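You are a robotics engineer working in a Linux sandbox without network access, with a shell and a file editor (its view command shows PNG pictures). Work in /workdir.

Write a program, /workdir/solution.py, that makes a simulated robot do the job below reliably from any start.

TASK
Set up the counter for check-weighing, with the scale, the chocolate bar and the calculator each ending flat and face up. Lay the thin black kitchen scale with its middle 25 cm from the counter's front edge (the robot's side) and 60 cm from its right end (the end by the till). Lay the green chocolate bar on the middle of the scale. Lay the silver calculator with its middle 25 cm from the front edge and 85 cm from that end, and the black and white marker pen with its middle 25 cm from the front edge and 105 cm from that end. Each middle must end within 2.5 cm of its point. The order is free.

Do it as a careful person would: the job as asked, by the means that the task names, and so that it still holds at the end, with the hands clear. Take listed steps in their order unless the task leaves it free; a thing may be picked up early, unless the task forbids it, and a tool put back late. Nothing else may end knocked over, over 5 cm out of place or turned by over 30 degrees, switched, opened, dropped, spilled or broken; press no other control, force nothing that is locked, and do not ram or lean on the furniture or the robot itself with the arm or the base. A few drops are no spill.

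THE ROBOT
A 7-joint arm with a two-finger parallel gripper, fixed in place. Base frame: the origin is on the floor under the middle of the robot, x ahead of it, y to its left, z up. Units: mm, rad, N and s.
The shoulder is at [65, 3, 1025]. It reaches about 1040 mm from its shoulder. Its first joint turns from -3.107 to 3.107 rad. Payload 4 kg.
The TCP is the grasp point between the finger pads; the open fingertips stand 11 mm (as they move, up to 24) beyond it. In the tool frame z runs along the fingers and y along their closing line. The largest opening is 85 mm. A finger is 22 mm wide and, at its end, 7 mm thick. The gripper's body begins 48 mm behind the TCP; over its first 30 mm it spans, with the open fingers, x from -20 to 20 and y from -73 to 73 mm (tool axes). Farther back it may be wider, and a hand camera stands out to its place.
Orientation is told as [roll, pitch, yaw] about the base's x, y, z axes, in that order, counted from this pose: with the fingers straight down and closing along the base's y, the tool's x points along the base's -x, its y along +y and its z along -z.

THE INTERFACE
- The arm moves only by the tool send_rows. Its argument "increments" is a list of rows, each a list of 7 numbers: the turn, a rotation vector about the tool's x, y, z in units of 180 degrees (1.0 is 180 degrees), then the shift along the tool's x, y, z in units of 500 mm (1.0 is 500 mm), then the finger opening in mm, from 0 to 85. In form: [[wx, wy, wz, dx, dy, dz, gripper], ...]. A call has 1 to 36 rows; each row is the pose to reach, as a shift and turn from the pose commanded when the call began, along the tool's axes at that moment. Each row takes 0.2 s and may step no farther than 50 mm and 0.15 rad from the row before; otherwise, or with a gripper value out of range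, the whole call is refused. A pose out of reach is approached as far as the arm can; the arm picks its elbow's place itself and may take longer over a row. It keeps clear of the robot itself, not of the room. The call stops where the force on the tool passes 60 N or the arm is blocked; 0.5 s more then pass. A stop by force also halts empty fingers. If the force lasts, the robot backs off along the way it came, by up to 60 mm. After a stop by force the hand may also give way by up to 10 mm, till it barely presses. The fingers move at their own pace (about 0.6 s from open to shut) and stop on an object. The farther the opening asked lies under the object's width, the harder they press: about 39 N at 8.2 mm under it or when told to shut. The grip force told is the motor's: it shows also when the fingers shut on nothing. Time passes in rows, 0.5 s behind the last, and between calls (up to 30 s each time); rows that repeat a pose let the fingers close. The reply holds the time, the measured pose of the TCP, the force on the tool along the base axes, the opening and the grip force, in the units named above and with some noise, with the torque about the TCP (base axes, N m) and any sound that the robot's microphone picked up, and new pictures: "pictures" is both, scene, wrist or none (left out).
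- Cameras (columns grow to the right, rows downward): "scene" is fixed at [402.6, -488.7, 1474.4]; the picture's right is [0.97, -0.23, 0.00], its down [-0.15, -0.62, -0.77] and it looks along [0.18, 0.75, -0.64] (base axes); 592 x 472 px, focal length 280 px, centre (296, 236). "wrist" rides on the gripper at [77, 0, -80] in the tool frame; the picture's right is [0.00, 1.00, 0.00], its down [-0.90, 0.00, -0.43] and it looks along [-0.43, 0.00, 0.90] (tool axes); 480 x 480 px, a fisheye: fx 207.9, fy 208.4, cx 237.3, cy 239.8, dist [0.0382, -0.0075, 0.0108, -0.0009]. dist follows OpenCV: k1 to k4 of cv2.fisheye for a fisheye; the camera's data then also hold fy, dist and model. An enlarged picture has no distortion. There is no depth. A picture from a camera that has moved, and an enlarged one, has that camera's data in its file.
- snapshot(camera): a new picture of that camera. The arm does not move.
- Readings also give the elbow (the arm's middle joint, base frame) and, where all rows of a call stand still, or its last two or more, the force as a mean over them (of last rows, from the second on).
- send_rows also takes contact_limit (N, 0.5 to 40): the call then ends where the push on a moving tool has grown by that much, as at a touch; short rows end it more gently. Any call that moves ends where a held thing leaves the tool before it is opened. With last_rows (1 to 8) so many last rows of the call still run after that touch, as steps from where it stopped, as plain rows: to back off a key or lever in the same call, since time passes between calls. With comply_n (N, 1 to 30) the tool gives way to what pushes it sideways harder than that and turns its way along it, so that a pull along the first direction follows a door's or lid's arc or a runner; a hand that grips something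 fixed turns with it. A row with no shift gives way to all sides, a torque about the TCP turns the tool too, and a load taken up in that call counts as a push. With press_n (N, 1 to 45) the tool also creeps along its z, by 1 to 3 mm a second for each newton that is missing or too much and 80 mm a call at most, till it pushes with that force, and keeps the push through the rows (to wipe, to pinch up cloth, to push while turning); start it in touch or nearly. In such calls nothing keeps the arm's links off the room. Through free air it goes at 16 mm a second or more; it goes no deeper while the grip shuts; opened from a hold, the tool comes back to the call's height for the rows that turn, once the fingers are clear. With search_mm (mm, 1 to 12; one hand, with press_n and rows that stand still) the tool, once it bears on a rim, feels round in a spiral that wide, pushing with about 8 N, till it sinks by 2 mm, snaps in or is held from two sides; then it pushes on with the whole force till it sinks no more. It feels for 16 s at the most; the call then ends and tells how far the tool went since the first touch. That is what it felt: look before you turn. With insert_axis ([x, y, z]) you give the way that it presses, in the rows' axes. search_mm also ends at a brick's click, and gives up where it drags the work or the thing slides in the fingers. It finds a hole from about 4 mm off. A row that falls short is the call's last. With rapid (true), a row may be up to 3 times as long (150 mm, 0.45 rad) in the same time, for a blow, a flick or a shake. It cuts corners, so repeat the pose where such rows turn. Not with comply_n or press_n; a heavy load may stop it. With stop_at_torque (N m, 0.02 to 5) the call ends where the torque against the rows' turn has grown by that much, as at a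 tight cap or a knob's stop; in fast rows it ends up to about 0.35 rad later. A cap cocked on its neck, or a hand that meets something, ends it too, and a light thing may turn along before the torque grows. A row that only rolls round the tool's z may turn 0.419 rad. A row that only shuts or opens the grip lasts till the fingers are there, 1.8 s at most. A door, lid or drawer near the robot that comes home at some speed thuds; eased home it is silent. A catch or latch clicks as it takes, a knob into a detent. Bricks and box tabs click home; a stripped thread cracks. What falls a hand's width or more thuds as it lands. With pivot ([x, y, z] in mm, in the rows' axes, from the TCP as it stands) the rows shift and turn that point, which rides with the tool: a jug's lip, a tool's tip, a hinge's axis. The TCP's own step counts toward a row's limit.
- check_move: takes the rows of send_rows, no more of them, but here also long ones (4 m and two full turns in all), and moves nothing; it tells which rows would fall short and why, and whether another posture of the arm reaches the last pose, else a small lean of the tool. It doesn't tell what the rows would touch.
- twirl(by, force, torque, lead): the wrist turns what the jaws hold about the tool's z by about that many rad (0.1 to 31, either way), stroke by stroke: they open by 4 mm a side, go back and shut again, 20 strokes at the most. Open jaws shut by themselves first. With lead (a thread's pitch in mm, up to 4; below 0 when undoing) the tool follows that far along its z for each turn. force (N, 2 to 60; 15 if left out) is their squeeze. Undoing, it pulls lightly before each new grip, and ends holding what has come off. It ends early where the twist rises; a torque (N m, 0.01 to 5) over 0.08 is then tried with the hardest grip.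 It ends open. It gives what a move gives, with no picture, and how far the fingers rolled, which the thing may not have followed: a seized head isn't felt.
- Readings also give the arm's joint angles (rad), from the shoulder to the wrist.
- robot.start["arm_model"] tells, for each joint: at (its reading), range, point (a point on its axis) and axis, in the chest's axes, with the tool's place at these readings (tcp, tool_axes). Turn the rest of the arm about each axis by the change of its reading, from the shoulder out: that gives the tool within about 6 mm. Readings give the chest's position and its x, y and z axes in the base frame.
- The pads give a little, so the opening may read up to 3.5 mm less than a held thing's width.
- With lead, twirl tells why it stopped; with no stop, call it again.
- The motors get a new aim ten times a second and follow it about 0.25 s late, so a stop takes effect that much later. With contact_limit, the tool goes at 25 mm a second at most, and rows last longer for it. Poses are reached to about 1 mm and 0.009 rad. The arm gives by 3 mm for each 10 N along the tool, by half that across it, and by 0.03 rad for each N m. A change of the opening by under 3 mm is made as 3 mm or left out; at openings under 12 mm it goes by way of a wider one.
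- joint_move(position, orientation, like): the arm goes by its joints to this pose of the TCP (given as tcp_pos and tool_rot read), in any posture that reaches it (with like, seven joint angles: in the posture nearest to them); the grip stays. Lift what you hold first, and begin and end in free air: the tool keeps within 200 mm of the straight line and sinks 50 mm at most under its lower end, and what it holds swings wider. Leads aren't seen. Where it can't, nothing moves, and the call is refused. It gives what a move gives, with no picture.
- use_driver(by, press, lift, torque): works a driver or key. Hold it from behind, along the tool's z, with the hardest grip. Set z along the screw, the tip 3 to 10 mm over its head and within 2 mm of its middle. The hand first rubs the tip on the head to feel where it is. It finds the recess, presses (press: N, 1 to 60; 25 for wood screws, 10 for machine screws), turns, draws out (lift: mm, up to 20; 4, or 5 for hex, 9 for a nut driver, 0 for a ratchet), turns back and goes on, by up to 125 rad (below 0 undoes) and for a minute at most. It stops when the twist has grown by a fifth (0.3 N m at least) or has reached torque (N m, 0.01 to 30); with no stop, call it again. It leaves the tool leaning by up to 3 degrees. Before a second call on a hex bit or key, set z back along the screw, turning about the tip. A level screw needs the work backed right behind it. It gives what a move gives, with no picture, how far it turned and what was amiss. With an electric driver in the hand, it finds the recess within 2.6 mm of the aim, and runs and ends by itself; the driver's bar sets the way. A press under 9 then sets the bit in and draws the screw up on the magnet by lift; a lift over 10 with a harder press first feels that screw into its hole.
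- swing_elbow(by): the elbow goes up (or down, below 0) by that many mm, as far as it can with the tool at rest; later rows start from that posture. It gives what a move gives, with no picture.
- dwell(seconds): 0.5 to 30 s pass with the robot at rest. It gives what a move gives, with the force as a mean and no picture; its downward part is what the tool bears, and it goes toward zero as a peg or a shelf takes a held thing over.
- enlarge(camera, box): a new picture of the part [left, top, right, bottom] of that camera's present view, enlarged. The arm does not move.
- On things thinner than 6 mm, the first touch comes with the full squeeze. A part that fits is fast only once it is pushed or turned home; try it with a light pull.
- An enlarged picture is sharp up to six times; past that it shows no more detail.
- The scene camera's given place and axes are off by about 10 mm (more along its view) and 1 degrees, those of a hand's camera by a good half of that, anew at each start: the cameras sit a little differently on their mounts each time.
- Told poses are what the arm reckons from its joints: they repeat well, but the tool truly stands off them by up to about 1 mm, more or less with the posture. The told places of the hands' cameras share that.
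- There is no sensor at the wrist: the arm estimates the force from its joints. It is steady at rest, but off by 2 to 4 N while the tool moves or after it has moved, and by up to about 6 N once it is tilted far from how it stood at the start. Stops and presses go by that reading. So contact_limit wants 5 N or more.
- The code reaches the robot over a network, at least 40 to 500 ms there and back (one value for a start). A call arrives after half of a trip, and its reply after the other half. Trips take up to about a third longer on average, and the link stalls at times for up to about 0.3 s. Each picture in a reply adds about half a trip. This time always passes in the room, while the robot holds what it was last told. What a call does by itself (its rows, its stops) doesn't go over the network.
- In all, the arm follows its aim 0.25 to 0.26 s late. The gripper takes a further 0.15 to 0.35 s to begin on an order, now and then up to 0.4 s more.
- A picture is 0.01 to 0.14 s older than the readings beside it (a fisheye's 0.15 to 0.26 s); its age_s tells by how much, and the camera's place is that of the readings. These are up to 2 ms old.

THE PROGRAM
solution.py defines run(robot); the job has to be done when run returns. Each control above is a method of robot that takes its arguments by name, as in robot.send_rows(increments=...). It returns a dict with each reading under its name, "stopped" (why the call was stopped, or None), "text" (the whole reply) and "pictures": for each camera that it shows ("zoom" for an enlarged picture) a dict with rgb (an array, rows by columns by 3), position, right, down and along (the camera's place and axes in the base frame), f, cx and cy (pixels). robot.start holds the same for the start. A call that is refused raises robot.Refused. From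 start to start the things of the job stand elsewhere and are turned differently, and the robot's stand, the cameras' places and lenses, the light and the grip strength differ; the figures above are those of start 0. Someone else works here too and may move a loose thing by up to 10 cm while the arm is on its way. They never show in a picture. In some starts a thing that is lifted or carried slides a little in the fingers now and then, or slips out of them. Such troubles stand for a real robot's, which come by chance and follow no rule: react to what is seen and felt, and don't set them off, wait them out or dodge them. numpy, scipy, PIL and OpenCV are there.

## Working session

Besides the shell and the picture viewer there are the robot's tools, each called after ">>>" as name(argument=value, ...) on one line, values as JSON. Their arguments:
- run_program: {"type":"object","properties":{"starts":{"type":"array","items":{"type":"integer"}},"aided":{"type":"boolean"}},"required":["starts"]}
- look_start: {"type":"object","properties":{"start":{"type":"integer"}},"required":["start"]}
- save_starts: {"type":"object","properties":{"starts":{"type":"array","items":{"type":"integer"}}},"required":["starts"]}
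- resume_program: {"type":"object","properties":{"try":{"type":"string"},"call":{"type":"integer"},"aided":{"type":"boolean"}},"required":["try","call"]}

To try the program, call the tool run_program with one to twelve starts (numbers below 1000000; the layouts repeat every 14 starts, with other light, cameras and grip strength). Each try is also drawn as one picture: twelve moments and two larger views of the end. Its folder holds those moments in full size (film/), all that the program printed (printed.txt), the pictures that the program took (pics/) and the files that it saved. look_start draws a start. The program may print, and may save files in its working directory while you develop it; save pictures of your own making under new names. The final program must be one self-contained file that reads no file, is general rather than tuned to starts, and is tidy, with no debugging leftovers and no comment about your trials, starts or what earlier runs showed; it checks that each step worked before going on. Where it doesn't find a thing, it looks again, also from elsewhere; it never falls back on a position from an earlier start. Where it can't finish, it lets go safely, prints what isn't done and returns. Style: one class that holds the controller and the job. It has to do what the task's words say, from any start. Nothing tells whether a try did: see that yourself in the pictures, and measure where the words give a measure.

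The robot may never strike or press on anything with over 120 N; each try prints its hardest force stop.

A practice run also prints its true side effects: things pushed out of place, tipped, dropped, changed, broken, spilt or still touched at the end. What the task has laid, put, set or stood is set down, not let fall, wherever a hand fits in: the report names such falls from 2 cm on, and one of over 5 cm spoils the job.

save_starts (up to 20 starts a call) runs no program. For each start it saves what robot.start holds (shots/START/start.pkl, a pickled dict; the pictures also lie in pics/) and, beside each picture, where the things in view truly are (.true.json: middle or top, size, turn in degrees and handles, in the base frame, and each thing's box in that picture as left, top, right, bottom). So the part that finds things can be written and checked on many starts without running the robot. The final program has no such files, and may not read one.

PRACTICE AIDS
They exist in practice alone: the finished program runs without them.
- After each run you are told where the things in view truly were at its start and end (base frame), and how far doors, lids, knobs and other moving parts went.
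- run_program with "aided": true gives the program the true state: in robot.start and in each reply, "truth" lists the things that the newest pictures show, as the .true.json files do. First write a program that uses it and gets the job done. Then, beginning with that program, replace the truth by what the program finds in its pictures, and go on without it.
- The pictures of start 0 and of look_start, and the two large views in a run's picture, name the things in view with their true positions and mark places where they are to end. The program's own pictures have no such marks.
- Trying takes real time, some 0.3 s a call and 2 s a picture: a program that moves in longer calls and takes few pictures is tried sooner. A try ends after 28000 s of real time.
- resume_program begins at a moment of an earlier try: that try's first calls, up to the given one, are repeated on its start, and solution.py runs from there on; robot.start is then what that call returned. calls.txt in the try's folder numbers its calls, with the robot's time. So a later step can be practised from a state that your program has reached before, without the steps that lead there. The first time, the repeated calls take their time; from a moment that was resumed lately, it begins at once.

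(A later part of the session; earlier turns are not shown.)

```bash
mkdir -p /workdir/dev; cd /workdir; cat > dev/base.py <<'E'
import numpy as np, pickle, time
from scipy.spatial.transform import Rotation as Rot
R0=np.diag([-1.,1,-1])
def wrap(a): return (a+np.pi)%(2*np.pi)-np.pi
def axes(h,l): return Rot.from_euler('ZY',[h,-l]).as_matrix()@np.diag([1.,-1,-1])
class B:
    def __init__(s,robot):
        s.r=robot; s.last=robot.start; s.grip=85.; s.log=[]
        T={t['name']:t for t in robot.start['truth']}; s.T=T
        C=T['packing counter']; a=np.radians(C['yaw']); s.a=a
        s.u=-np.array([np.cos(a),np.sin(a)]); s.v=np.array([-np.sin(a),np.cos(a)])
        s.O=np.array(C['top'][:2])-s.u*755-s.v*400; s.hv=a+np.pi/2
        s.sh=np.array([60.,0,1025])
    def P(s,u,v,z): return np.r_[s.O+s.u*u+s.v*v,920+z]
    def uv(s,p): p=np.array(p[:2])-s.O; return np.array([p@s.u,p@s.v])
    def R(s): return Rot.from_euler('xyz',s.last['tool_rot']).as_matrix()@R0
    def p(s): return np.array(s.last['tcp_pos'])
    def az(s,p): return np.arctan2(p[1]-s.sh[1],p[0]-s.sh[0])
    def show(s,tag):
        l=s.last; print(tag,'t',l['t'],l['tcp_pos'],s.uv(l['tcp_pos']).round(1),l['tool_rot'],'F',l['ft_force'],'w',l['grip_width'],l['gripper_force'],'q',l['joint angles'],'el',l['elbow'],l['stopped'])
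    def jm(s,p,h,l):
        az=s.az(p)
        s.last=s.r.joint_move(position=list(p),orientation=list(Rot.from_matrix(axes(h,l)@R0).as_euler('xyz')),like=[az,0.3,0,1.3,0,1.2,wrap(h-az)])
    def move(s,p,h,l,step=40,**kw):
        R=s.R(); p0=s.p(); h0=np.arctan2(R[0,1],-R[1,1]); l0=np.arctan2(R[2,0],-R[2,2])
        h0=s.az(p0)+wrap(h0-s.az(p0)); h=s.az(p)+wrap(h-s.az(p))
        n=int(max(1,np.ceil(max(np.linalg.norm(p-p0)/step,np.hypot(h-h0,l-l0)/0.12))))
        ts=list(np.arange(1,n+1)/n)
        while ts:
            R=s.R(); q=s.p(); rows=[]
            for t in ts[:36]:
                rows.append([*(Rot.from_matrix(R.T@axes(h0+t*(h-h0),l0+t*(l-l0))).as_rotvec()/np.pi),*(R.T@(p0+t*(p-p0)-q)/500),s.grip])
            ts=ts[36:]
            s.last=s.r.send_rows(increments=[[float(x) for x in r] for r in rows],**kw)
            if s.last['stopped']: break
        return s.last
    def fingers(s,w):
        s.grip=w; s.last=s.r.send_rows(increments=[[0,0,0,0,0,0,w]])
    def snap(s,tag,cam='wrist'):
        s.last=s.r.snapshot(camera=cam); s.log.append((tag,s.last)); return s.last
    def save(s,name='log.pkl'): pickle.dump(s.log,open(name,'wb'))
E
cat > dev/p1.py <<'E'
def run(robot):
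    s=B(robot)
    s.jm(s.P(700,50,280),s.hv,0.45); s.show('jm'); print(s.last['text']); s.snap('a')
    s.move(s.P(300,50,280),s.hv,0.45); s.show('b'); s.snap('b')
    s.move(s.P(1000,50,280),s.hv,0.45); s.show('c'); s.snap('c')
    for n in ('marker pen','calculator','kitchen scale','chocolate bar'):
        u,v=s.uv(s.T[n]['centre'])
        s.move(s.P(u,v-60,130),s.hv,0.5); s.show(n); s.snap(n)
        r=robot.enlarge(camera='wrist',box=[130,80,350,300]); s.log.append((n+'z',r))
    for w,l in ((85,0),(76,0),(60,0),(40,0),(20,0),(0,0),(0,0.5),(0,0.9),(85,0.5),(85,0.9)):
        s.move(s.P(620,100,60),s.hv,l); s.fingers(w); s.move(s.P(620,100,35),s.hv,l); s.show('pre')
        s.move(s.P(620,100,0),s.hv,l,step=1.5,contact_limit=6); s.show(f'touch {w} {l}')
        if w==85 and l==0: print(s.last['text'])
        s.move(s.P(620,100,60),s.hv,l)
        if l==0: s.snap(f'w{w}')
    s.save()
E
cat dev/base.py dev/p1.py > solution.py
```

```text
(no output)
```

>>> run_program(starts=[0], aided=true)

```text
start 0: the program crashed; ended at 8 s after 2 calls; force stops 0; side effects: none; picture: runs/002_start0/film.png
truly, at the start (base frame, mm): kitchen scale middle [665.0, 360.0, 929.0], turned -45.0 degrees; packing counter top [576.0, 541.0, 920.0], turned -45.0 degrees; chocolate bar middle [622.0, 31.0, 926.0], turned -45.0 degrees; calculator middle [309.0, 421.0, 930.0], turned -45.0 degrees; marker pen middle [152.0, 605.0, 929.0], turned -45.0 degrees
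truly, at the end (base frame, mm): kitchen scale middle [665.0, 360.0, 929.0], turned -45.0 degrees; packing counter top [576.0, 541.0, 920.0], turned -45.0 degrees; chocolate bar middle [622.0, 31.0, 926.0], turned -45.0 degrees; calculator middle [309.0, 421.0, 930.0], turned -45.0 degrees; marker pen middle [152.0, 605.0, 929.0], turned -45.0 degrees; kitchen scale tare button middle [643.0, 260.0, 939.0], slid to -0.0 (shut 0.0, open 2.0); stationery drawer middle [358.0, 337.0, 828.0], slid to 0.0 (shut 0.0, open 250.0)
truly, parts that move: stationery drawer slides from 0 (shut) to 250 (open) mm: 0 at the start, 0 to 0 on the way, 0 at the end; kitchen scale tare button slides from 0 (shut) to 2 (open) mm: -0 at the start, -0 to -0 on the way, -0 at the end
jm t 7.3 [367.8, 254.4, 1200.1] [699.6  50.1] [0.001, 0.452, -2.356] F [1.1, -1.4, 0.6] w 85.1 0.0 q [0.621, -0.112, -0.016, 1.569, -0.068, 1.237, 0.157] el [25.1, -32.0, 1443.0] None
t: 7.3
tcp_pos: [367.8, 254.4, 1200.1]
tool_rot: [0.001, 0.452, -2.356]
ft_force: [1.1, -1.4, 0.6]
torque: [0.08, 0.34, 0.17]
grip_width: 85.1
gripper_force: 0.0
joint angles: [0.621, -0.112, -0.016, 1.569, -0.068, 1.237, 0.157]
elbow: [25.1, -32.0, 1443.0]
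chest position: [0.0, -0.0, 1024.8]
chest axes: [[1.0, 0.0, 0.0], [0.0, 1.0, 0.0], [0.0, 0.0, 1.0]]
Traceback (most recent call last):
  File "solution.py", line 45, in run
    s.move(s.P(300,50,280),s.hv,0.45); s.show('b'); s.snap('b')
    ~~~~~~^^^^^^^^^^^^^^^^^^^^^^^^^^^
  File "solution.py", line 25, in move
    R=s.R(); p0=s.p(); h0=np.arctan2(R[0,1],-R[1,1]); l0=np.arctan2(R[2,0],-R[2,2])
  File "solution.py", line 16, in R
    def R(s): return Rot.from_euler('xyz',s.last['tool_rot']).as_matrix()@R0
                                          ~~~~~~^^^^^^^^^^^^
KeyError: 'tool_rot'
```

```bash
cd /workdir; sed -i "s/s.last=s.r.snapshot(camera=cam); s.log.append((tag,s.last)); return s.last/r=s.r.snapshot(camera=cam); s.log.append((tag,r,s.last)); return r/" dev/base.py; sed -i "s/s.log.append((n+'z',r))/s.log.append((n+'z',r,s.last))/" dev/p1.py; cat dev/base.py dev/p1.py > solution.py
```

```text
(no output)
```

>>> run_program(starts=[0], aided=true)

```text
start 0: the program ran to its end; ended at 107 s after 74 calls; force stops 0; side effects: none; picture: runs/003_start0/film.png
truly, at the start (base frame, mm): kitchen scale middle [665.0, 360.0, 929.0], turned -45.0 degrees; packing counter top [576.0, 541.0, 920.0], turned -45.0 degrees; chocolate bar middle [622.0, 31.0, 926.0], turned -45.0 degrees; calculator middle [309.0, 421.0, 930.0], turned -45.0 degrees; marker pen middle [152.0, 605.0, 929.0], turned -45.0 degrees
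truly, at the end (base frame, mm): kitchen scale middle [665.0, 360.0, 929.0], turned -45.0 degrees; packing counter top [576.0, 541.0, 920.0], turned -45.0 degrees; chocolate bar middle [622.0, 31.0, 926.0], turned -45.0 degrees; calculator middle [309.0, 421.0, 930.0], turned -45.0 degrees; kitchen scale tare button middle [643.0, 260.0, 939.0], slid to -0.0 (shut 0.0, open 2.0); stationery drawer middle [358.0, 337.0, 828.0], slid to 0.0 (shut 0.0, open 250.0); cleaning drawer middle [680.0, 16.0, 828.0], slid to 0.0 (shut 0.0, open 250.0)
truly, parts that move: stationery drawer slides from 0 (shut) to 250 (open) mm: 0 at the start, 0 to 0 on the way, 0 at the end; kitchen scale tare button slides from 0 (shut) to 2 (open) mm: -0 at the start, -0 to -0 on the way, -0 at the end; cleaning drawer slides from 0 (shut) to 250 (open) mm: 0 at the start, 0 to 0 on the way, 0 at the end; spares drawer slides from 0 (shut) to 250 (open) mm: 0 at the start, 0 to 0 on the way, 0 at the end; stapler arm turns from 0 (shut) to 9 (open) degrees: -0 at the start, -0 to -0 on the way, -0 at the end
, -1.126, 1.564, 0.661, 1.293, -0.314] el [328.0, -39.9, 1347.1] None
touch 0 0 t 75.8 [459.2, 233.1, 943.8] [619.9  99.7] [0.002, 0.0, -2.351] F [-0.1, 1.3, 2.0] w 0.0 29.0 q [-0.117, 0.731, -1.131, 1.583, 0.686, 1.274, -0.335] el [334.0, -40.9, 1342.3] stopped in row 11: the force on the tool changed by as much as was asked; the commanded pose now lies on the row's line, as far along as the tool got
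pre t 79.9 [458.4, 234.0, 954.3] [621.1  99.8] [0.0, 0.503, -2.354] F [1.0, -0.3, 1.1] w 0.0 29.2 q [-0.499, 0.492, -1.237, 2.072, 0.822, 0.504, -0.445] el [225.0, -101.1, 1397.9] None
touch 0 0.5 t 82.2 [458.9, 233.0, 946.3] [620.   99.4] [0.002, 0.501, -2.354] F [0.5, 0.2, 0.8] w 0.0 29.7 q [-0.473, 0.494, -1.199, 2.086, 0.843, 0.475, -0.464] el [228.0, -96.8, 1398.1] stopped in row 9: the force on the tool changed by as much as was asked; the commanded pose now lies on the row's line, as far along as the tool got
pre t 86.2 [459.0, 233.3, 954.0] [620.2  99.7] [-0.007, 0.897, -2.358] F [0.4, 0.0, 2.0] w 0.0 29.3 q [-0.243, 0.314, -0.604, 2.44, 0.579, -0.429, -0.112] el [181.8, -37.1, 1426.0] None
touch 0 0.9 t 89.1 [459.3, 233.1, 943.4] [619.8  99.8] [0.009, 0.905, -2.347] F [-0.3, 0.1, 2.9] w 0.0 29.7 q [-0.178, 0.349, -0.538, 2.464, 0.506, -0.496, -0.021] el [196.9, -31.3, 1421.1] stopped in row 11: the force on the tool changed by as much as was asked; the commanded pose now lies on the row's line, as far along as the tool got
pre t 94.1 [459.0, 234.0, 955.4] [620.6 100.2] [0.002, 0.499, -2.355] F [1.1, 0.0, 1.9] w 84.8 0.1 q [-0.475, 0.459, -1.187, 2.066, 0.742, 0.482, -0.375] el [217.1, -91.1, 1404.9] None
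touch 85 0.5 t 98.0 [459.3, 233.7, 934.7] [620.2 100.2] [0.0, 0.499, -2.355] F [0.0, -1.1, 2.8] w 85.1 0.4 q [-0.403, 0.468, -1.087, 2.101, 0.799, 0.408, -0.424] el [226.0, -80.9, 1403.0] stopped in row 17: the force on the tool changed by as much as was asked; the commanded pose now lies on the row's line, as far along as the tool got
pre t 102.1 [459.0, 233.8, 954.4] [620.5 100. ] [0.002, 0.899, -2.36] F [2.0, -1.4, 2.2] w 84.8 0.0 q [-0.248, 0.318, -0.628, 2.443, 0.504, -0.428, -0.049] el [183.0, -38.0, 1425.9] None
touch 85 0.9 t 106.0 [459.7, 233.2, 935.5] [619.6 100.1] [0.0, 0.904, -2.359] F [1.1, -0.7, 2.5] w 84.8 0.3 q [-0.176, 0.38, -0.55, 2.473, 0.435, -0.515, 0.049] el [210.0, -33.1, 1417.1] stopped in row 16: the force on the tool changed by as much as was asked; the commanded pose now lies on the row's line, as far along as the tool got
```

```bash
cd /workdir; ls runs/003_start0 runs/003_start0/pics; cut -c1-200 runs/003_start0/printed.txt | grep -v '^pre'
```

```text
runs/003_start0:
calls.txt
film
film.png
log.pkl
pics
printed.txt
solution.py

runs/003_start0/pics:
000_scene.json
000_scene.png
000_wrist.json
000_wrist.png
003_wrist.json
003_wrist.png
005_wrist.json
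005_wrist.png
008_wrist.json
008_wrist.png
010_wrist.json
010_wrist.png
011_zoom.json
011_zoom.png
013_wrist.json
013_wrist.png
014_zoom.json
014_zoom.png
017_wrist.json
017_wrist.png
018_zoom.json
018_zoom.png
020_wrist.json
020_wrist.png
021_zoom.json
021_zoom.png
029_wrist.json
029_wrist.png
036_wrist.json
036_wrist.png
043_wrist.json
043_wrist.png
050_wrist.json
050_wrist.png
057_wrist.json
057_wrist.png
064_wrist.json
064_wrist.png
jm t 7.3 [367.8, 254.4, 1200.1] [699.6  50.1] [0.001, 0.452, -2.356] F [1.1, -1.4, 0.6] w 85.1 0.0 q [0.621, -0.112, -0.016, 1.569, -0.068, 1.237, 0.157] el [25.1, -32.0, 1443.0] None
t: 7.3
tcp_pos: [367.8, 254.4, 1200.1]
tool_rot: [0.001, 0.452, -2.356]
ft_force: [1.1, -1.4, 0.6]
torque: [0.08, 0.34, 0.17]
grip_width: 85.1
gripper_force: 0.0
joint angles: [0.621, -0.112, -0.016, 1.569, -0.068, 1.237, 0.157]
elbow: [25.1, -32.0, 1443.0]
chest position: [0.0, -0.0, 1024.8]
chest axes: [[1.0, 0.0, 0.0], [0.0, 1.0, 0.0], [0.0, 0.0, 1.0]]
b t 10.8 [649.4, -27.2, 1200.6] [301.3  50.1] [0.002, 0.447, -2.354] F [0.4, 0.3, 0.0] w 85.1 0.0 q [-0.072, 0.524, 0.401, 0.777, -0.613, 1.667, 1.068] el [271.0, -21.0, 1387.9] None
c t 20.8 [156.6, 466.4, 1201.4] [998.8  50.7] [0.0, 0.45, -2.358] F [0.8, -1.2, 0.3] w 85.1 0.0 q [0.73, 0.325, -1.225, 1.279, 0.709, 1.527, -1.073] el [162.0, 79.1, 1425.0] None
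marker pen t 22.5 [108.6, 563.2, 1049.8] [1101.2   85.2] [0.002, 0.504, -2.358] F [0.4, 0.3, 0.1] w 85.1 0.0 q [1.1, 0.583, -1.005, 1.454, 1.007, 1.29, -1.468] el [170.0, 197.9, 1378.9] None
calculator t 25.2 [268.1, 378.8, 1049.0] [858.   67.6] [-0.003, 0.497, -2.354] F [-0.4, 0.5, 0.5] w 85.1 0.0 q [-0.075, 0.192, -1.438, 1.941, 0.611, 0.815, -0.876] el [133.0, -16.1, 1438.9] None
kitchen scale t 28.6 [622.0, 318.3, 1049.5] [565.  275.1] [-0.003, 0.497, -2.354] F [0.6, -0.5, 1.4] w 85.1 0.1 q [-0.141, 0.778, -1.213, 1.285, 0.82, 1.047, -0.218] el [347.0, -49.9, 1328.0] None
chocolate bar t 31.2 [578.0, -11.4, 1050.1] [363.   10.8] [0.002, 0.504, -2.354] F [0.6, -0.3, 1.5] w 85.1 0.1 q [-1.061, 0.841, -1.588, 1.56, 0.696, 1.107, 0.305] el [201.0, -275.8, 1309.9] None
touch 85 0 t 40.5 [460.3, 233.3, 930.9] [619.2 100.6] [0.0, 0.0, -2.356] F [0.9, 0.3, 3.1] w 85.1 0.3 q [-0.119, 0.759, -1.14, 1.602, 0.719, 1.255, -0.367] el [343.2, -43.2, 1334.1] stopped in row 20:
t: 40.5
tcp_pos: [460.3, 233.3, 930.9]
tool_rot: [0.0, 0.0, -2.356]
ft_force: [0.9, 0.3, 3.1]
torque: [-0.15, 0.11, 0.0]
grip_width: 85.1
gripper_force: 0.3
joint angles: [-0.119, 0.759, -1.14, 1.602, 0.719, 1.255, -0.367]
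elbow: [343.2, -43.2, 1334.1]
joints allow a turn about the tool's z of: [4.363, -3.84]
chest position: [0.0, -0.0, 1024.8]
chest axes: [[1.0, 0.0, 0.0], [0.0, 1.0, 0.0], [0.0, 0.0, 1.0]]
stopped in row 20: the force on the tool changed by as much as was asked; the commanded pose now lies on the row's line, as far along as the tool got
touch 76 0 t 48.4 [460.3, 233.3, 934.4] [619.2 100.6] [0.0, 0.0, -2.357] F [-0.3, 0.9, 3.0] w 76.6 0.0 q [-0.119, 0.754, -1.138, 1.597, 0.71, 1.26, -0.36] el [340.9, -43.0, 1335.9] stopped in row 18: 
touch 60 0 t 55.8 [459.5, 232.8, 938.7] [619.4  99.7] [0.002, 0.0, -2.356] F [0.0, -0.2, 2.0] w 60.4 0.3 q [-0.119, 0.745, -1.138, 1.59, 0.702, 1.269, -0.353] el [337.9, -42.0, 1337.9] stopped in row 
touch 40 0 t 62.7 [459.3, 233.6, 942.5] [620.2 100.1] [0.0, -0.002, -2.351] F [0.1, 0.4, 1.8] w 40.3 0.4 q [-0.115, 0.738, -1.134, 1.583, 0.691, 1.276, -0.34] el [335.9, -40.9, 1339.9] stopped in row 
touch 20 0 t 69.1 [459.8, 233.4, 944.2] [619.7 100.3] [0.0, -0.002, -2.351] F [0.8, -0.6, 1.9] w 20.1 0.0 q [-0.115, 0.733, -1.133, 1.58, 0.686, 1.278, -0.335] el [334.9, -40.8, 1341.0] stopped in row
touch 0 0 t 75.8 [459.2, 233.1, 943.8] [619.9  99.7] [0.002, 0.0, -2.351] F [-0.1, 1.3, 2.0] w 0.0 29.0 q [-0.117, 0.731, -1.131, 1.583, 0.686, 1.274, -0.335] el [334.0, -40.9, 1342.3] stopped in row 
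touch 0 0.5 t 82.2 [458.9, 233.0, 946.3] [620.   99.4] [0.002, 0.501, -2.354] F [0.5, 0.2, 0.8] w 0.0 29.7 q [-0.473, 0.494, -1.199, 2.086, 0.843, 0.475, -0.464] el [228.0, -96.8, 1398.1] stopped in r
touch 0 0.9 t 89.1 [459.3, 233.1, 943.4] [619.8  99.8] [0.009, 0.905, -2.347] F [-0.3, 0.1, 2.9] w 0.0 29.7 q [-0.178, 0.349, -0.538, 2.464, 0.506, -0.496, -0.021] el [196.9, -31.3, 1421.1] stopped in
touch 85 0.5 t 98.0 [459.3, 233.7, 934.7] [620.2 100.2] [0.0, 0.499, -2.355] F [0.0, -1.1, 2.8] w 85.1 0.4 q [-0.403, 0.468, -1.087, 2.101, 0.799, 0.408, -0.424] el [226.0, -80.9, 1403.0] stopped in r
touch 85 0.9 t 106.0 [459.7, 233.2, 935.5] [619.6 100.1] [0.0, 0.904, -2.359] F [1.1, -0.7, 2.5] w 84.8 0.3 q [-0.176, 0.38, -0.55, 2.473, 0.435, -0.515, 0.049] el [210.0, -33.1, 1417.1] stopped in ro
```

View /workdir/runs/003_start0/film.png

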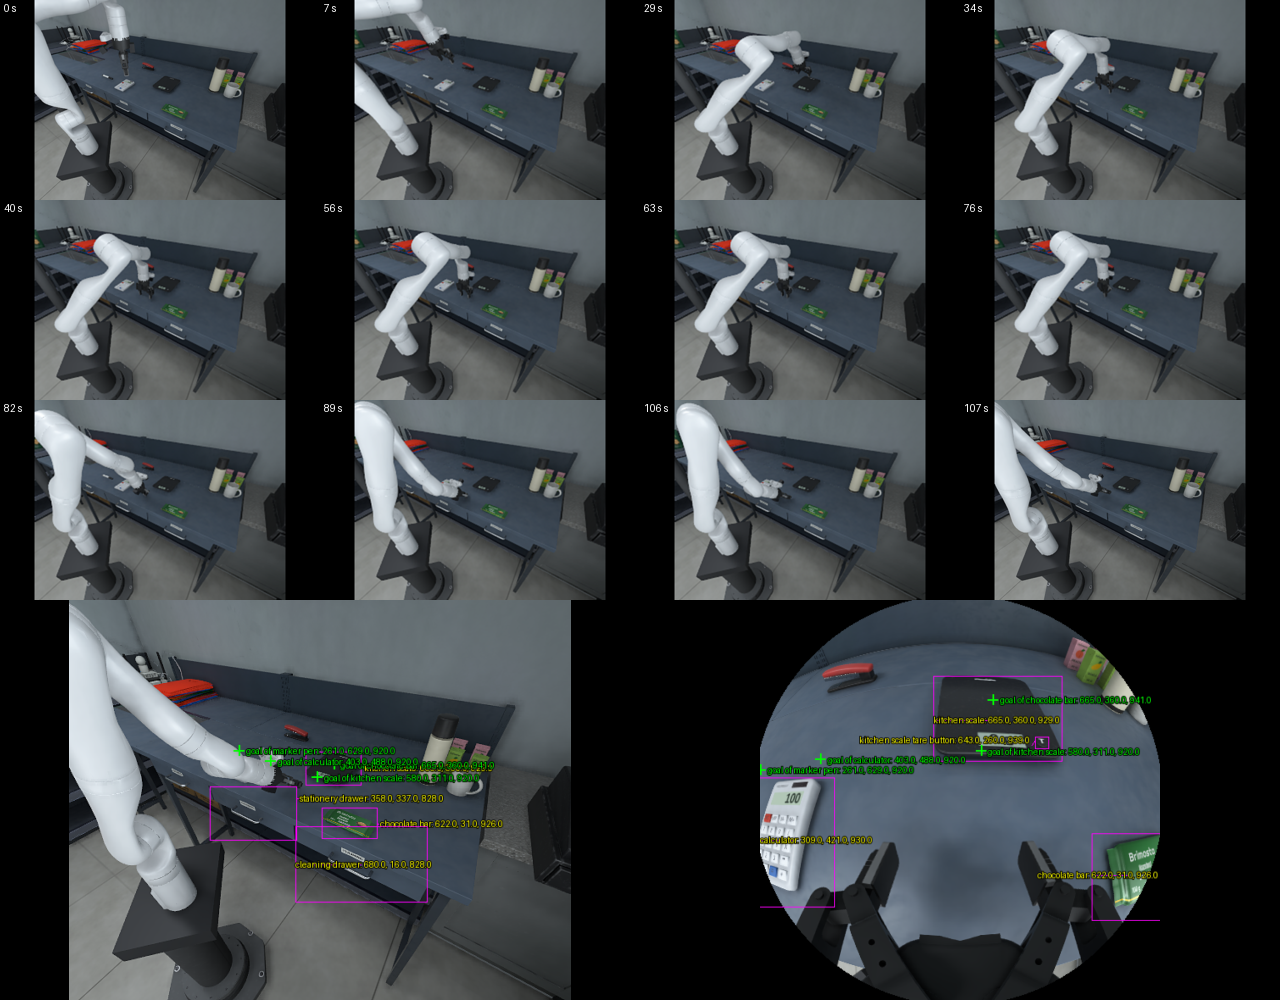

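```bash
cd /workdir; cat > dev/mont.py <<'E'
import sys
from PIL import Image, ImageDraw
out=sys.argv[1]; cols=int(sys.argv[2]); fs=sys.argv[3:]
ims=[Image.open(f).convert('RGB') for f in fs]
w=max(i.width for i in ims); h=max(i.height for i in ims)
W=Image.new('RGB',(w*cols,h*((len(ims)+cols-1)//cols)))
for k,i in enumerate(ims):
    ImageDraw.Draw(i).text((3,3),fs[k][-22:],fill=(255,255,0)); W.paste(i,(w*(k%cols),h*(k//cols)))
W.save(out); print(W.size)
E
P=runs/003_start0/pics; python3 dev/mont.py pics/a.png 3 $P/{003,005,008,010,013,017,020,029,064}_wrist.png;  python3 dev/mont.py pics/b.png 2 $P/*zoom.png; cat $P/011_zoom.json; cat runs/003_start0/calls.txt | head -12
```

```text
(1440, 1440)
(960, 960)
{"position": [128.2, 582.9, 1156.9], "right": [0.7068, -0.7074, 0.001], "down": [-0.7061, -0.7057, -0.0585], "along": [0.0421, 0.0406, -0.9983], "f": 333.1, "cx": 232.6, "cy": 360.5, "age_s": 0.173}1 7.3 s joint_move
2 7.4 s snapshot
3 10.8 s send_rows
4 10.9 s snapshot
5 20.8 s send_rows
6 20.9 s snapshot
7 22.5 s send_rows
8 22.6 s snapshot
9 22.8 s enlarge
10 25.2 s send_rows
11 25.2 s snapshot
12 25.4 s enlarge
```

View /workdir/pics/a.png

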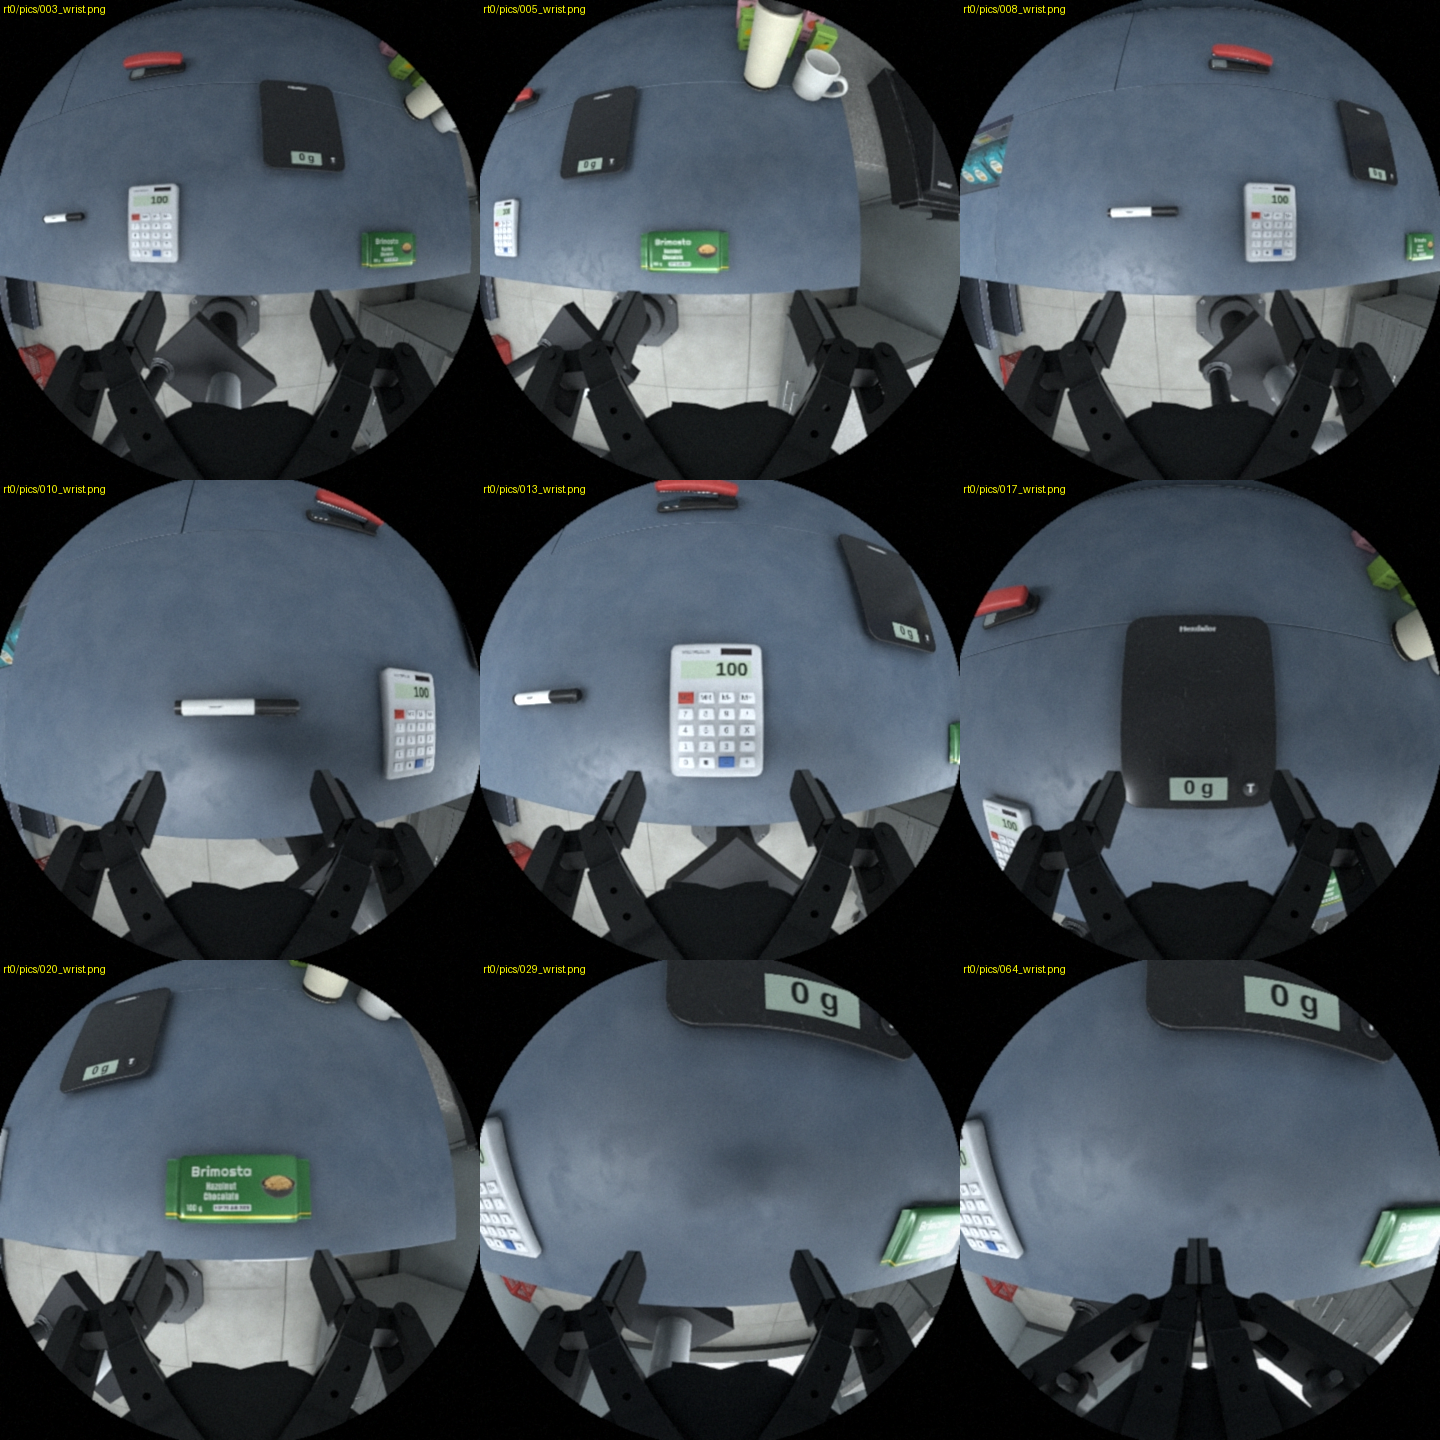

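View /workdir/pics/b.png

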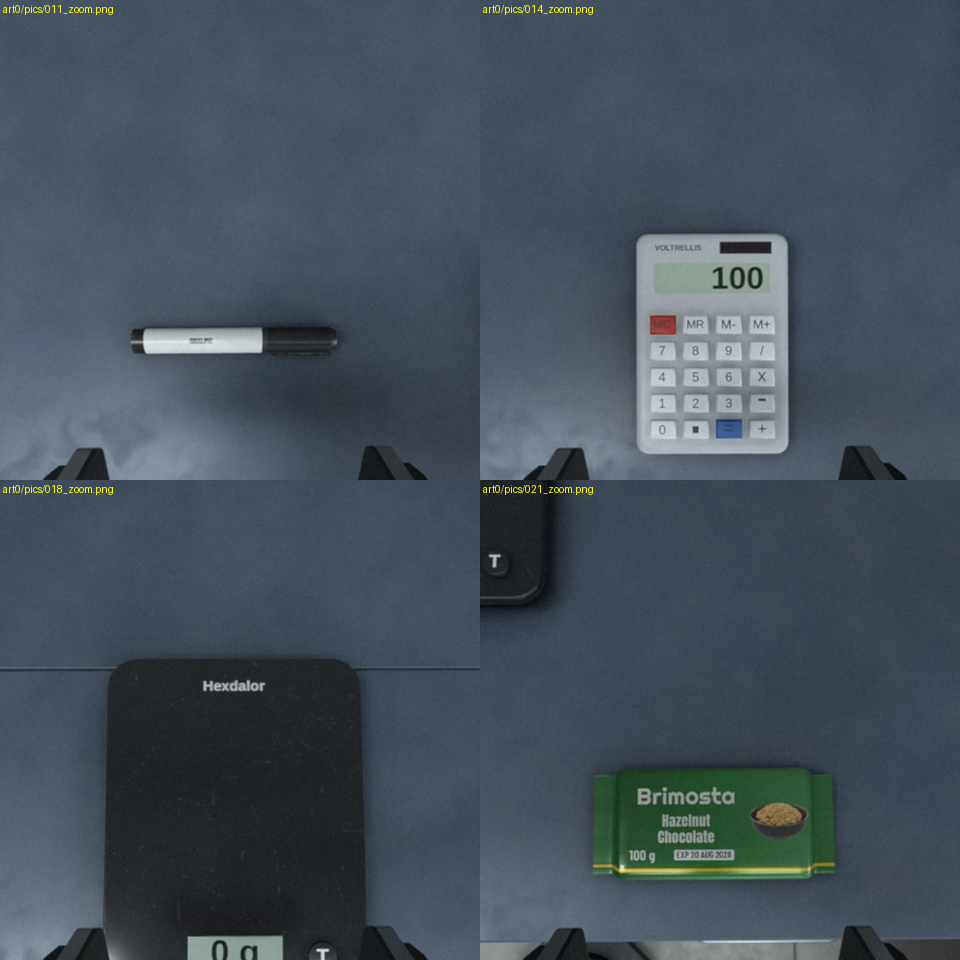

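```bash
cd /workdir; cat > dev/p2.py <<'E'
def ext(w): return 24.5-13.2*((w-12)/73)**2
def run(robot):
    s=B(robot)
    def look(u,v,tag,z=130):
        s.move(np.r_[s.p()[:2],max(s.p()[2],1010)],*hl()); 
        if s.grip!=85: s.fingers(85)
        s.move(s.P(u,v-50,z),s.hv,0.45); r=s.snap(tag)
        for t in r['truth']: s.T[t['name']]=t
        s.show('look '+tag)
    def hl():
        R=s.R(); return np.arctan2(R[0,1],-R[1,1]),np.arctan2(R[2,0],-R[2,2])
    def st(n):
        t=s.T[n]; print('   ',n,s.uv(t['centre']).round(1),t['yaw']-np.degrees(s.a),t['tilt'],t['foot_top_z']); return s.uv(t['centre'])
    def push(n,d,dist,half,w,h,l,hh):
        c=s.T[n]['centre'][:2]; d=d[0]*s.u+d[1]*s.v; A=axes(h,l)
        pts=np.array([[x,0,ext(w)-z] for x in np.linspace(-11,11,12) for z in np.linspace(0,38,39)])@A.T
        z=4-pts[:,2].min(); low=pts[pts[:,2]+z<hh]; off=(low[:,:2]@d).max()
        p0=c-d*(half+off+10); p1=c-d*(half+off-dist)
        s.move(np.r_[p0,920+z+40],h,l); s.fingers(w); s.snap('hover')
        s.move(np.r_[p0,920+z],h,l,step=5,contact_limit=8); s.show('down')
        s.move(np.r_[p1,920+z],h,l,step=5,contact_limit=20); s.show('pushed'); s.snap('pushed')
        s.move(np.r_[p1-d*8,920+z+3],h,l,step=10)
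    def carry(n,w,wc,h,l,to,dz):
        c=np.array(s.T[n]['centre'][:2]); A=axes(h,l)
        z=2.5-(A@[-11,0,ext(wc)])[2]; o=(A@[0,0,ext(wc)-6])[:2]
        s.move(np.r_[c-o,920+z+40],h,l); s.fingers(w); s.snap('hover')
        s.move(np.r_[c-o,920+z],h,l,step=5,contact_limit=8); s.show('down')
        s.fingers(wc-4); s.show('shut')
        s.move(np.r_[c-o,920+z+dz+10],h,l,step=8); s.show('up'); s.snap('held')
        s.move(np.r_[to[:2]-o,920+z+dz+10],h,l,step=25); s.show('over')
        s.move(np.r_[to[:2]-o,920+z+dz-3],h,l,step=2,contact_limit=7); s.show('set')
        s.fingers(w); s.show('open')
    s.jm(s.P(700,50,280),s.hv,0.45)
    n='kitchen scale'; u,v=st(n); look(u,v,n); u,v=st(n)
    push(n,(0,-1),v-250,110,85,s.hv,0.6,18); look(u,250,n); u,v=st(n)
    push(n,(1,0),600-u,85,85,s.hv-np.pi/2,0.0,18); look(600,250,n); u,v=st(n)
    n='calculator'; u,v=st(n); look(u,v,n); u,v=st(n)
    push(n,(0,1),250-v,72.5,60,s.hv,0.0,12); look(u,250,n); u,v=st(n)
    push(n,(-1,0),u-850+20,50,85,s.hv-np.pi/2,0.0,12); look(u,250,n); u,v=st(n)
    n='marker pen'; u,v=st(n); look(u,v,n); u,v=st(n)
    carry(n,50,18,s.hv+np.pi/2,0.0,s.P(1050,250,0),0); look(1050,250,n); st(n)
    n='chocolate bar'; u,v=st(n); look(u,v,n); u,v=st(n)
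    carry(n,85,76,s.hv-np.pi/2,0.0,np.array(s.T['kitchen scale']['centre']),18); look(600,250,n); st(n); st('kitchen scale')
    r=robot.enlarge(camera='wrist',box=[130,130,350,350])
    s.move(s.P(700,0,40),s.hv,0.9); s.snap('side'); r=robot.enlarge(camera='wrist',box=[230,60,430,260]);r=robot.enlarge(camera='wrist',box=[30,60,230,260])
    s.save()
E
cat dev/base.py dev/p2.py > solution.py
```

```text
(no output)
```

>>> run_program(starts=[0], aided=true)

```text
start 0: the program ran to its end; ended at 129 s after 86 calls; force stops 0; side effects: none; picture: runs/004_start0/film.png
truly, at the start (base frame, mm): kitchen scale middle [665.0, 360.0, 929.0], turned -45.0 degrees; packing counter top [576.0, 541.0, 920.0], turned -45.0 degrees; chocolate bar middle [622.0, 31.0, 926.0], turned -45.0 degrees; calculator middle [309.0, 421.0, 930.0], turned -45.0 degrees; marker pen middle [152.0, 605.0, 929.0], turned -45.0 degrees
truly, at the end (base frame, mm): kitchen scale middle [592.0, 334.0, 929.0], turned -45.0 degrees; packing counter top [576.0, 541.0, 920.0], turned -45.0 degrees; chocolate bar middle [593.0, 334.0, 944.0], turned -45.0 degrees; calculator middle [417.0, 489.0, 930.0], turned -45.0 degrees; marker pen middle [160.0, 555.0, 930.0], turned -56.0 degrees; stationery drawer middle [358.0, 337.0, 828.0], slid to 0.0 (shut 0.0, open 250.0); kitchen scale tare button middle [571.0, 235.0, 939.0], slid to -0.0 (shut 0.0, open 2.0); cleaning drawer middle [680.0, 16.0, 828.0], slid to 0.0 (shut 0.0, open 250.0)
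truly, parts that move: stationery drawer slides from 0 (shut) to 250 (open) mm: 0 at the start, 0 to 0 on the way, 0 at the end; cleaning drawer slides from 0 (shut) to 250 (open) mm: 0 at the start, 0 to 0 on the way, 0 at the end; stapler arm turns from 0 (shut) to 9 (open) degrees: -0 at the start, -0 to -0 on the way, -0 at the end; kitchen scale tare button slides from 0 (shut) to 2 (open) mm: -0 at the start, -0 to -0 on the way, -0 at the end; spares drawer slides from 0 (shut) to 250 (open) mm: 0 at the start, 0 to 0 on the way, 0 at the end
5, 956.3] [1050.7  249.2] [-0.002, -0.002, -0.789] F [0.5, 0.4, -0.2] w 14.5 0.2 q [1.182, 1.065, -0.461, 0.442, 0.401, 1.677, 0.979] el [205.1, 337.1, 1231.0] None
set t 90.7 [262.1, 642.7, 944.5] [1048.9  250. ] [0.007, 0.0, -0.791] F [0.4, 0.6, 1.2] w 14.5 0.1 q [1.164, 1.051, -0.461, 0.518, 0.401, 1.613, 0.963] el [208.9, 331.9, 1237.0] None
open t 92.0 [262.0, 642.7, 944.5] [1048.9  249.9] [0.007, 0.0, -0.791] F [0.4, 0.6, 1.1] w 50.5 0.0 q [1.164, 1.051, -0.461, 0.518, 0.401, 1.613, 0.963] el [208.9, 331.9, 1237.0] None
look marker pen t 97.9 [226.5, 608.4, 1050.4] [1049.8  200.5] [0.004, 0.45, -2.349] F [0.2, 1.7, 0.9] w 85.1 0.1 q [1.396, 0.524, -0.058, 1.241, 0.349, 1.037, -0.777] el [102.1, 206.1, 1388.8] None
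    marker pen [1059.1  115.7] -11.0 36 [916.0, 943.0]
    chocolate bar [361.8  71.9] 0.0 0 [920.0, 933.0]
look chocolate bar t 103.9 [587.2, -2.8, 1049.7] [362.6  23.4] [-0.002, 0.45, -2.358] F [1.2, 0.2, 0.6] w 85.1 0.0 q [-0.01, 0.349, 0.305, 1.532, -0.559, 1.112, 1.281] el [204.9, -7.1, 1420.1] None
    chocolate bar [361.8  71.9] 0.0 0 [920.0, 933.0]
down t 111.5 [622.8, 31.4, 936.8] [361.6  72.8] [0.0, -0.007, 2.358] F [0.2, 1.2, 0.7] w 85.1 0.1 q [0.389, 0.747, 0.67, 1.234, -0.456, 1.312, -0.52] el [330.0, 103.0, 1331.1] None
shut t 112.7 [622.3, 31.3, 936.8] [361.8  72.3] [0.002, -0.007, 2.356] F [0.2, 1.2, 0.7] w 75.6 12.0 q [0.389, 0.747, 0.672, 1.234, -0.456, 1.314, -0.52] el [330.0, 103.0, 1331.1] None
up t 114.1 [621.0, 30.7, 965.4] [362.3  71. ] [-0.004, 0.0, 2.356] F [0.3, -0.4, -1.6] w 75.6 11.4 q [0.391, 0.716, 0.679, 1.196, -0.436, 1.368, -0.536] el [320.9, 100.1, 1340.1] None
over t 117.4 [591.4, 334.7, 964.4] [598.2 265. ] [0.0, 0.003, 2.358] F [-0.6, 0.0, -0.1] w 75.6 11.8 q [0.799, 0.888, 0.667, 0.838, -0.497, 1.538, -1.105] el [293.9, 230.9, 1287.0] None
set t 119.4 [592.6, 333.7, 954.4] [596.7 265.2] [0.0, 0.003, 2.358] F [-1.2, 0.8, 4.5] w 75.6 11.6 q [0.799, 0.894, 0.663, 0.86, -0.499, 1.511, -1.096] el [295.1, 232.0, 1284.8] None
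open t 121.0 [592.5, 333.7, 954.3] [596.7 265.1] [0.002, 0.003, 2.358] F [-0.6, 1.0, 0.7] w 85.1 0.0 q [0.799, 0.895, 0.663, 0.859, -0.497, 1.513, -1.098] el [295.1, 232.0, 1284.8] None
look chocolate bar t 125.3 [544.7, 289.6, 1050.9] [599.4 200.1] [-0.005, 0.459, -2.36] F [0.6, -0.2, -0.3] w 85.1 0.1 q [0.681, 0.326, 0.309, 1.566, -0.353, 0.86, 0.552] el [170.0, 81.1, 1423.1] None
    chocolate bar [596.6 265.6] 0.0 0 [938.0, 951.0]
    kitchen scale [597.3 264.9] 0.0 0 [920.0, 938.0]
```

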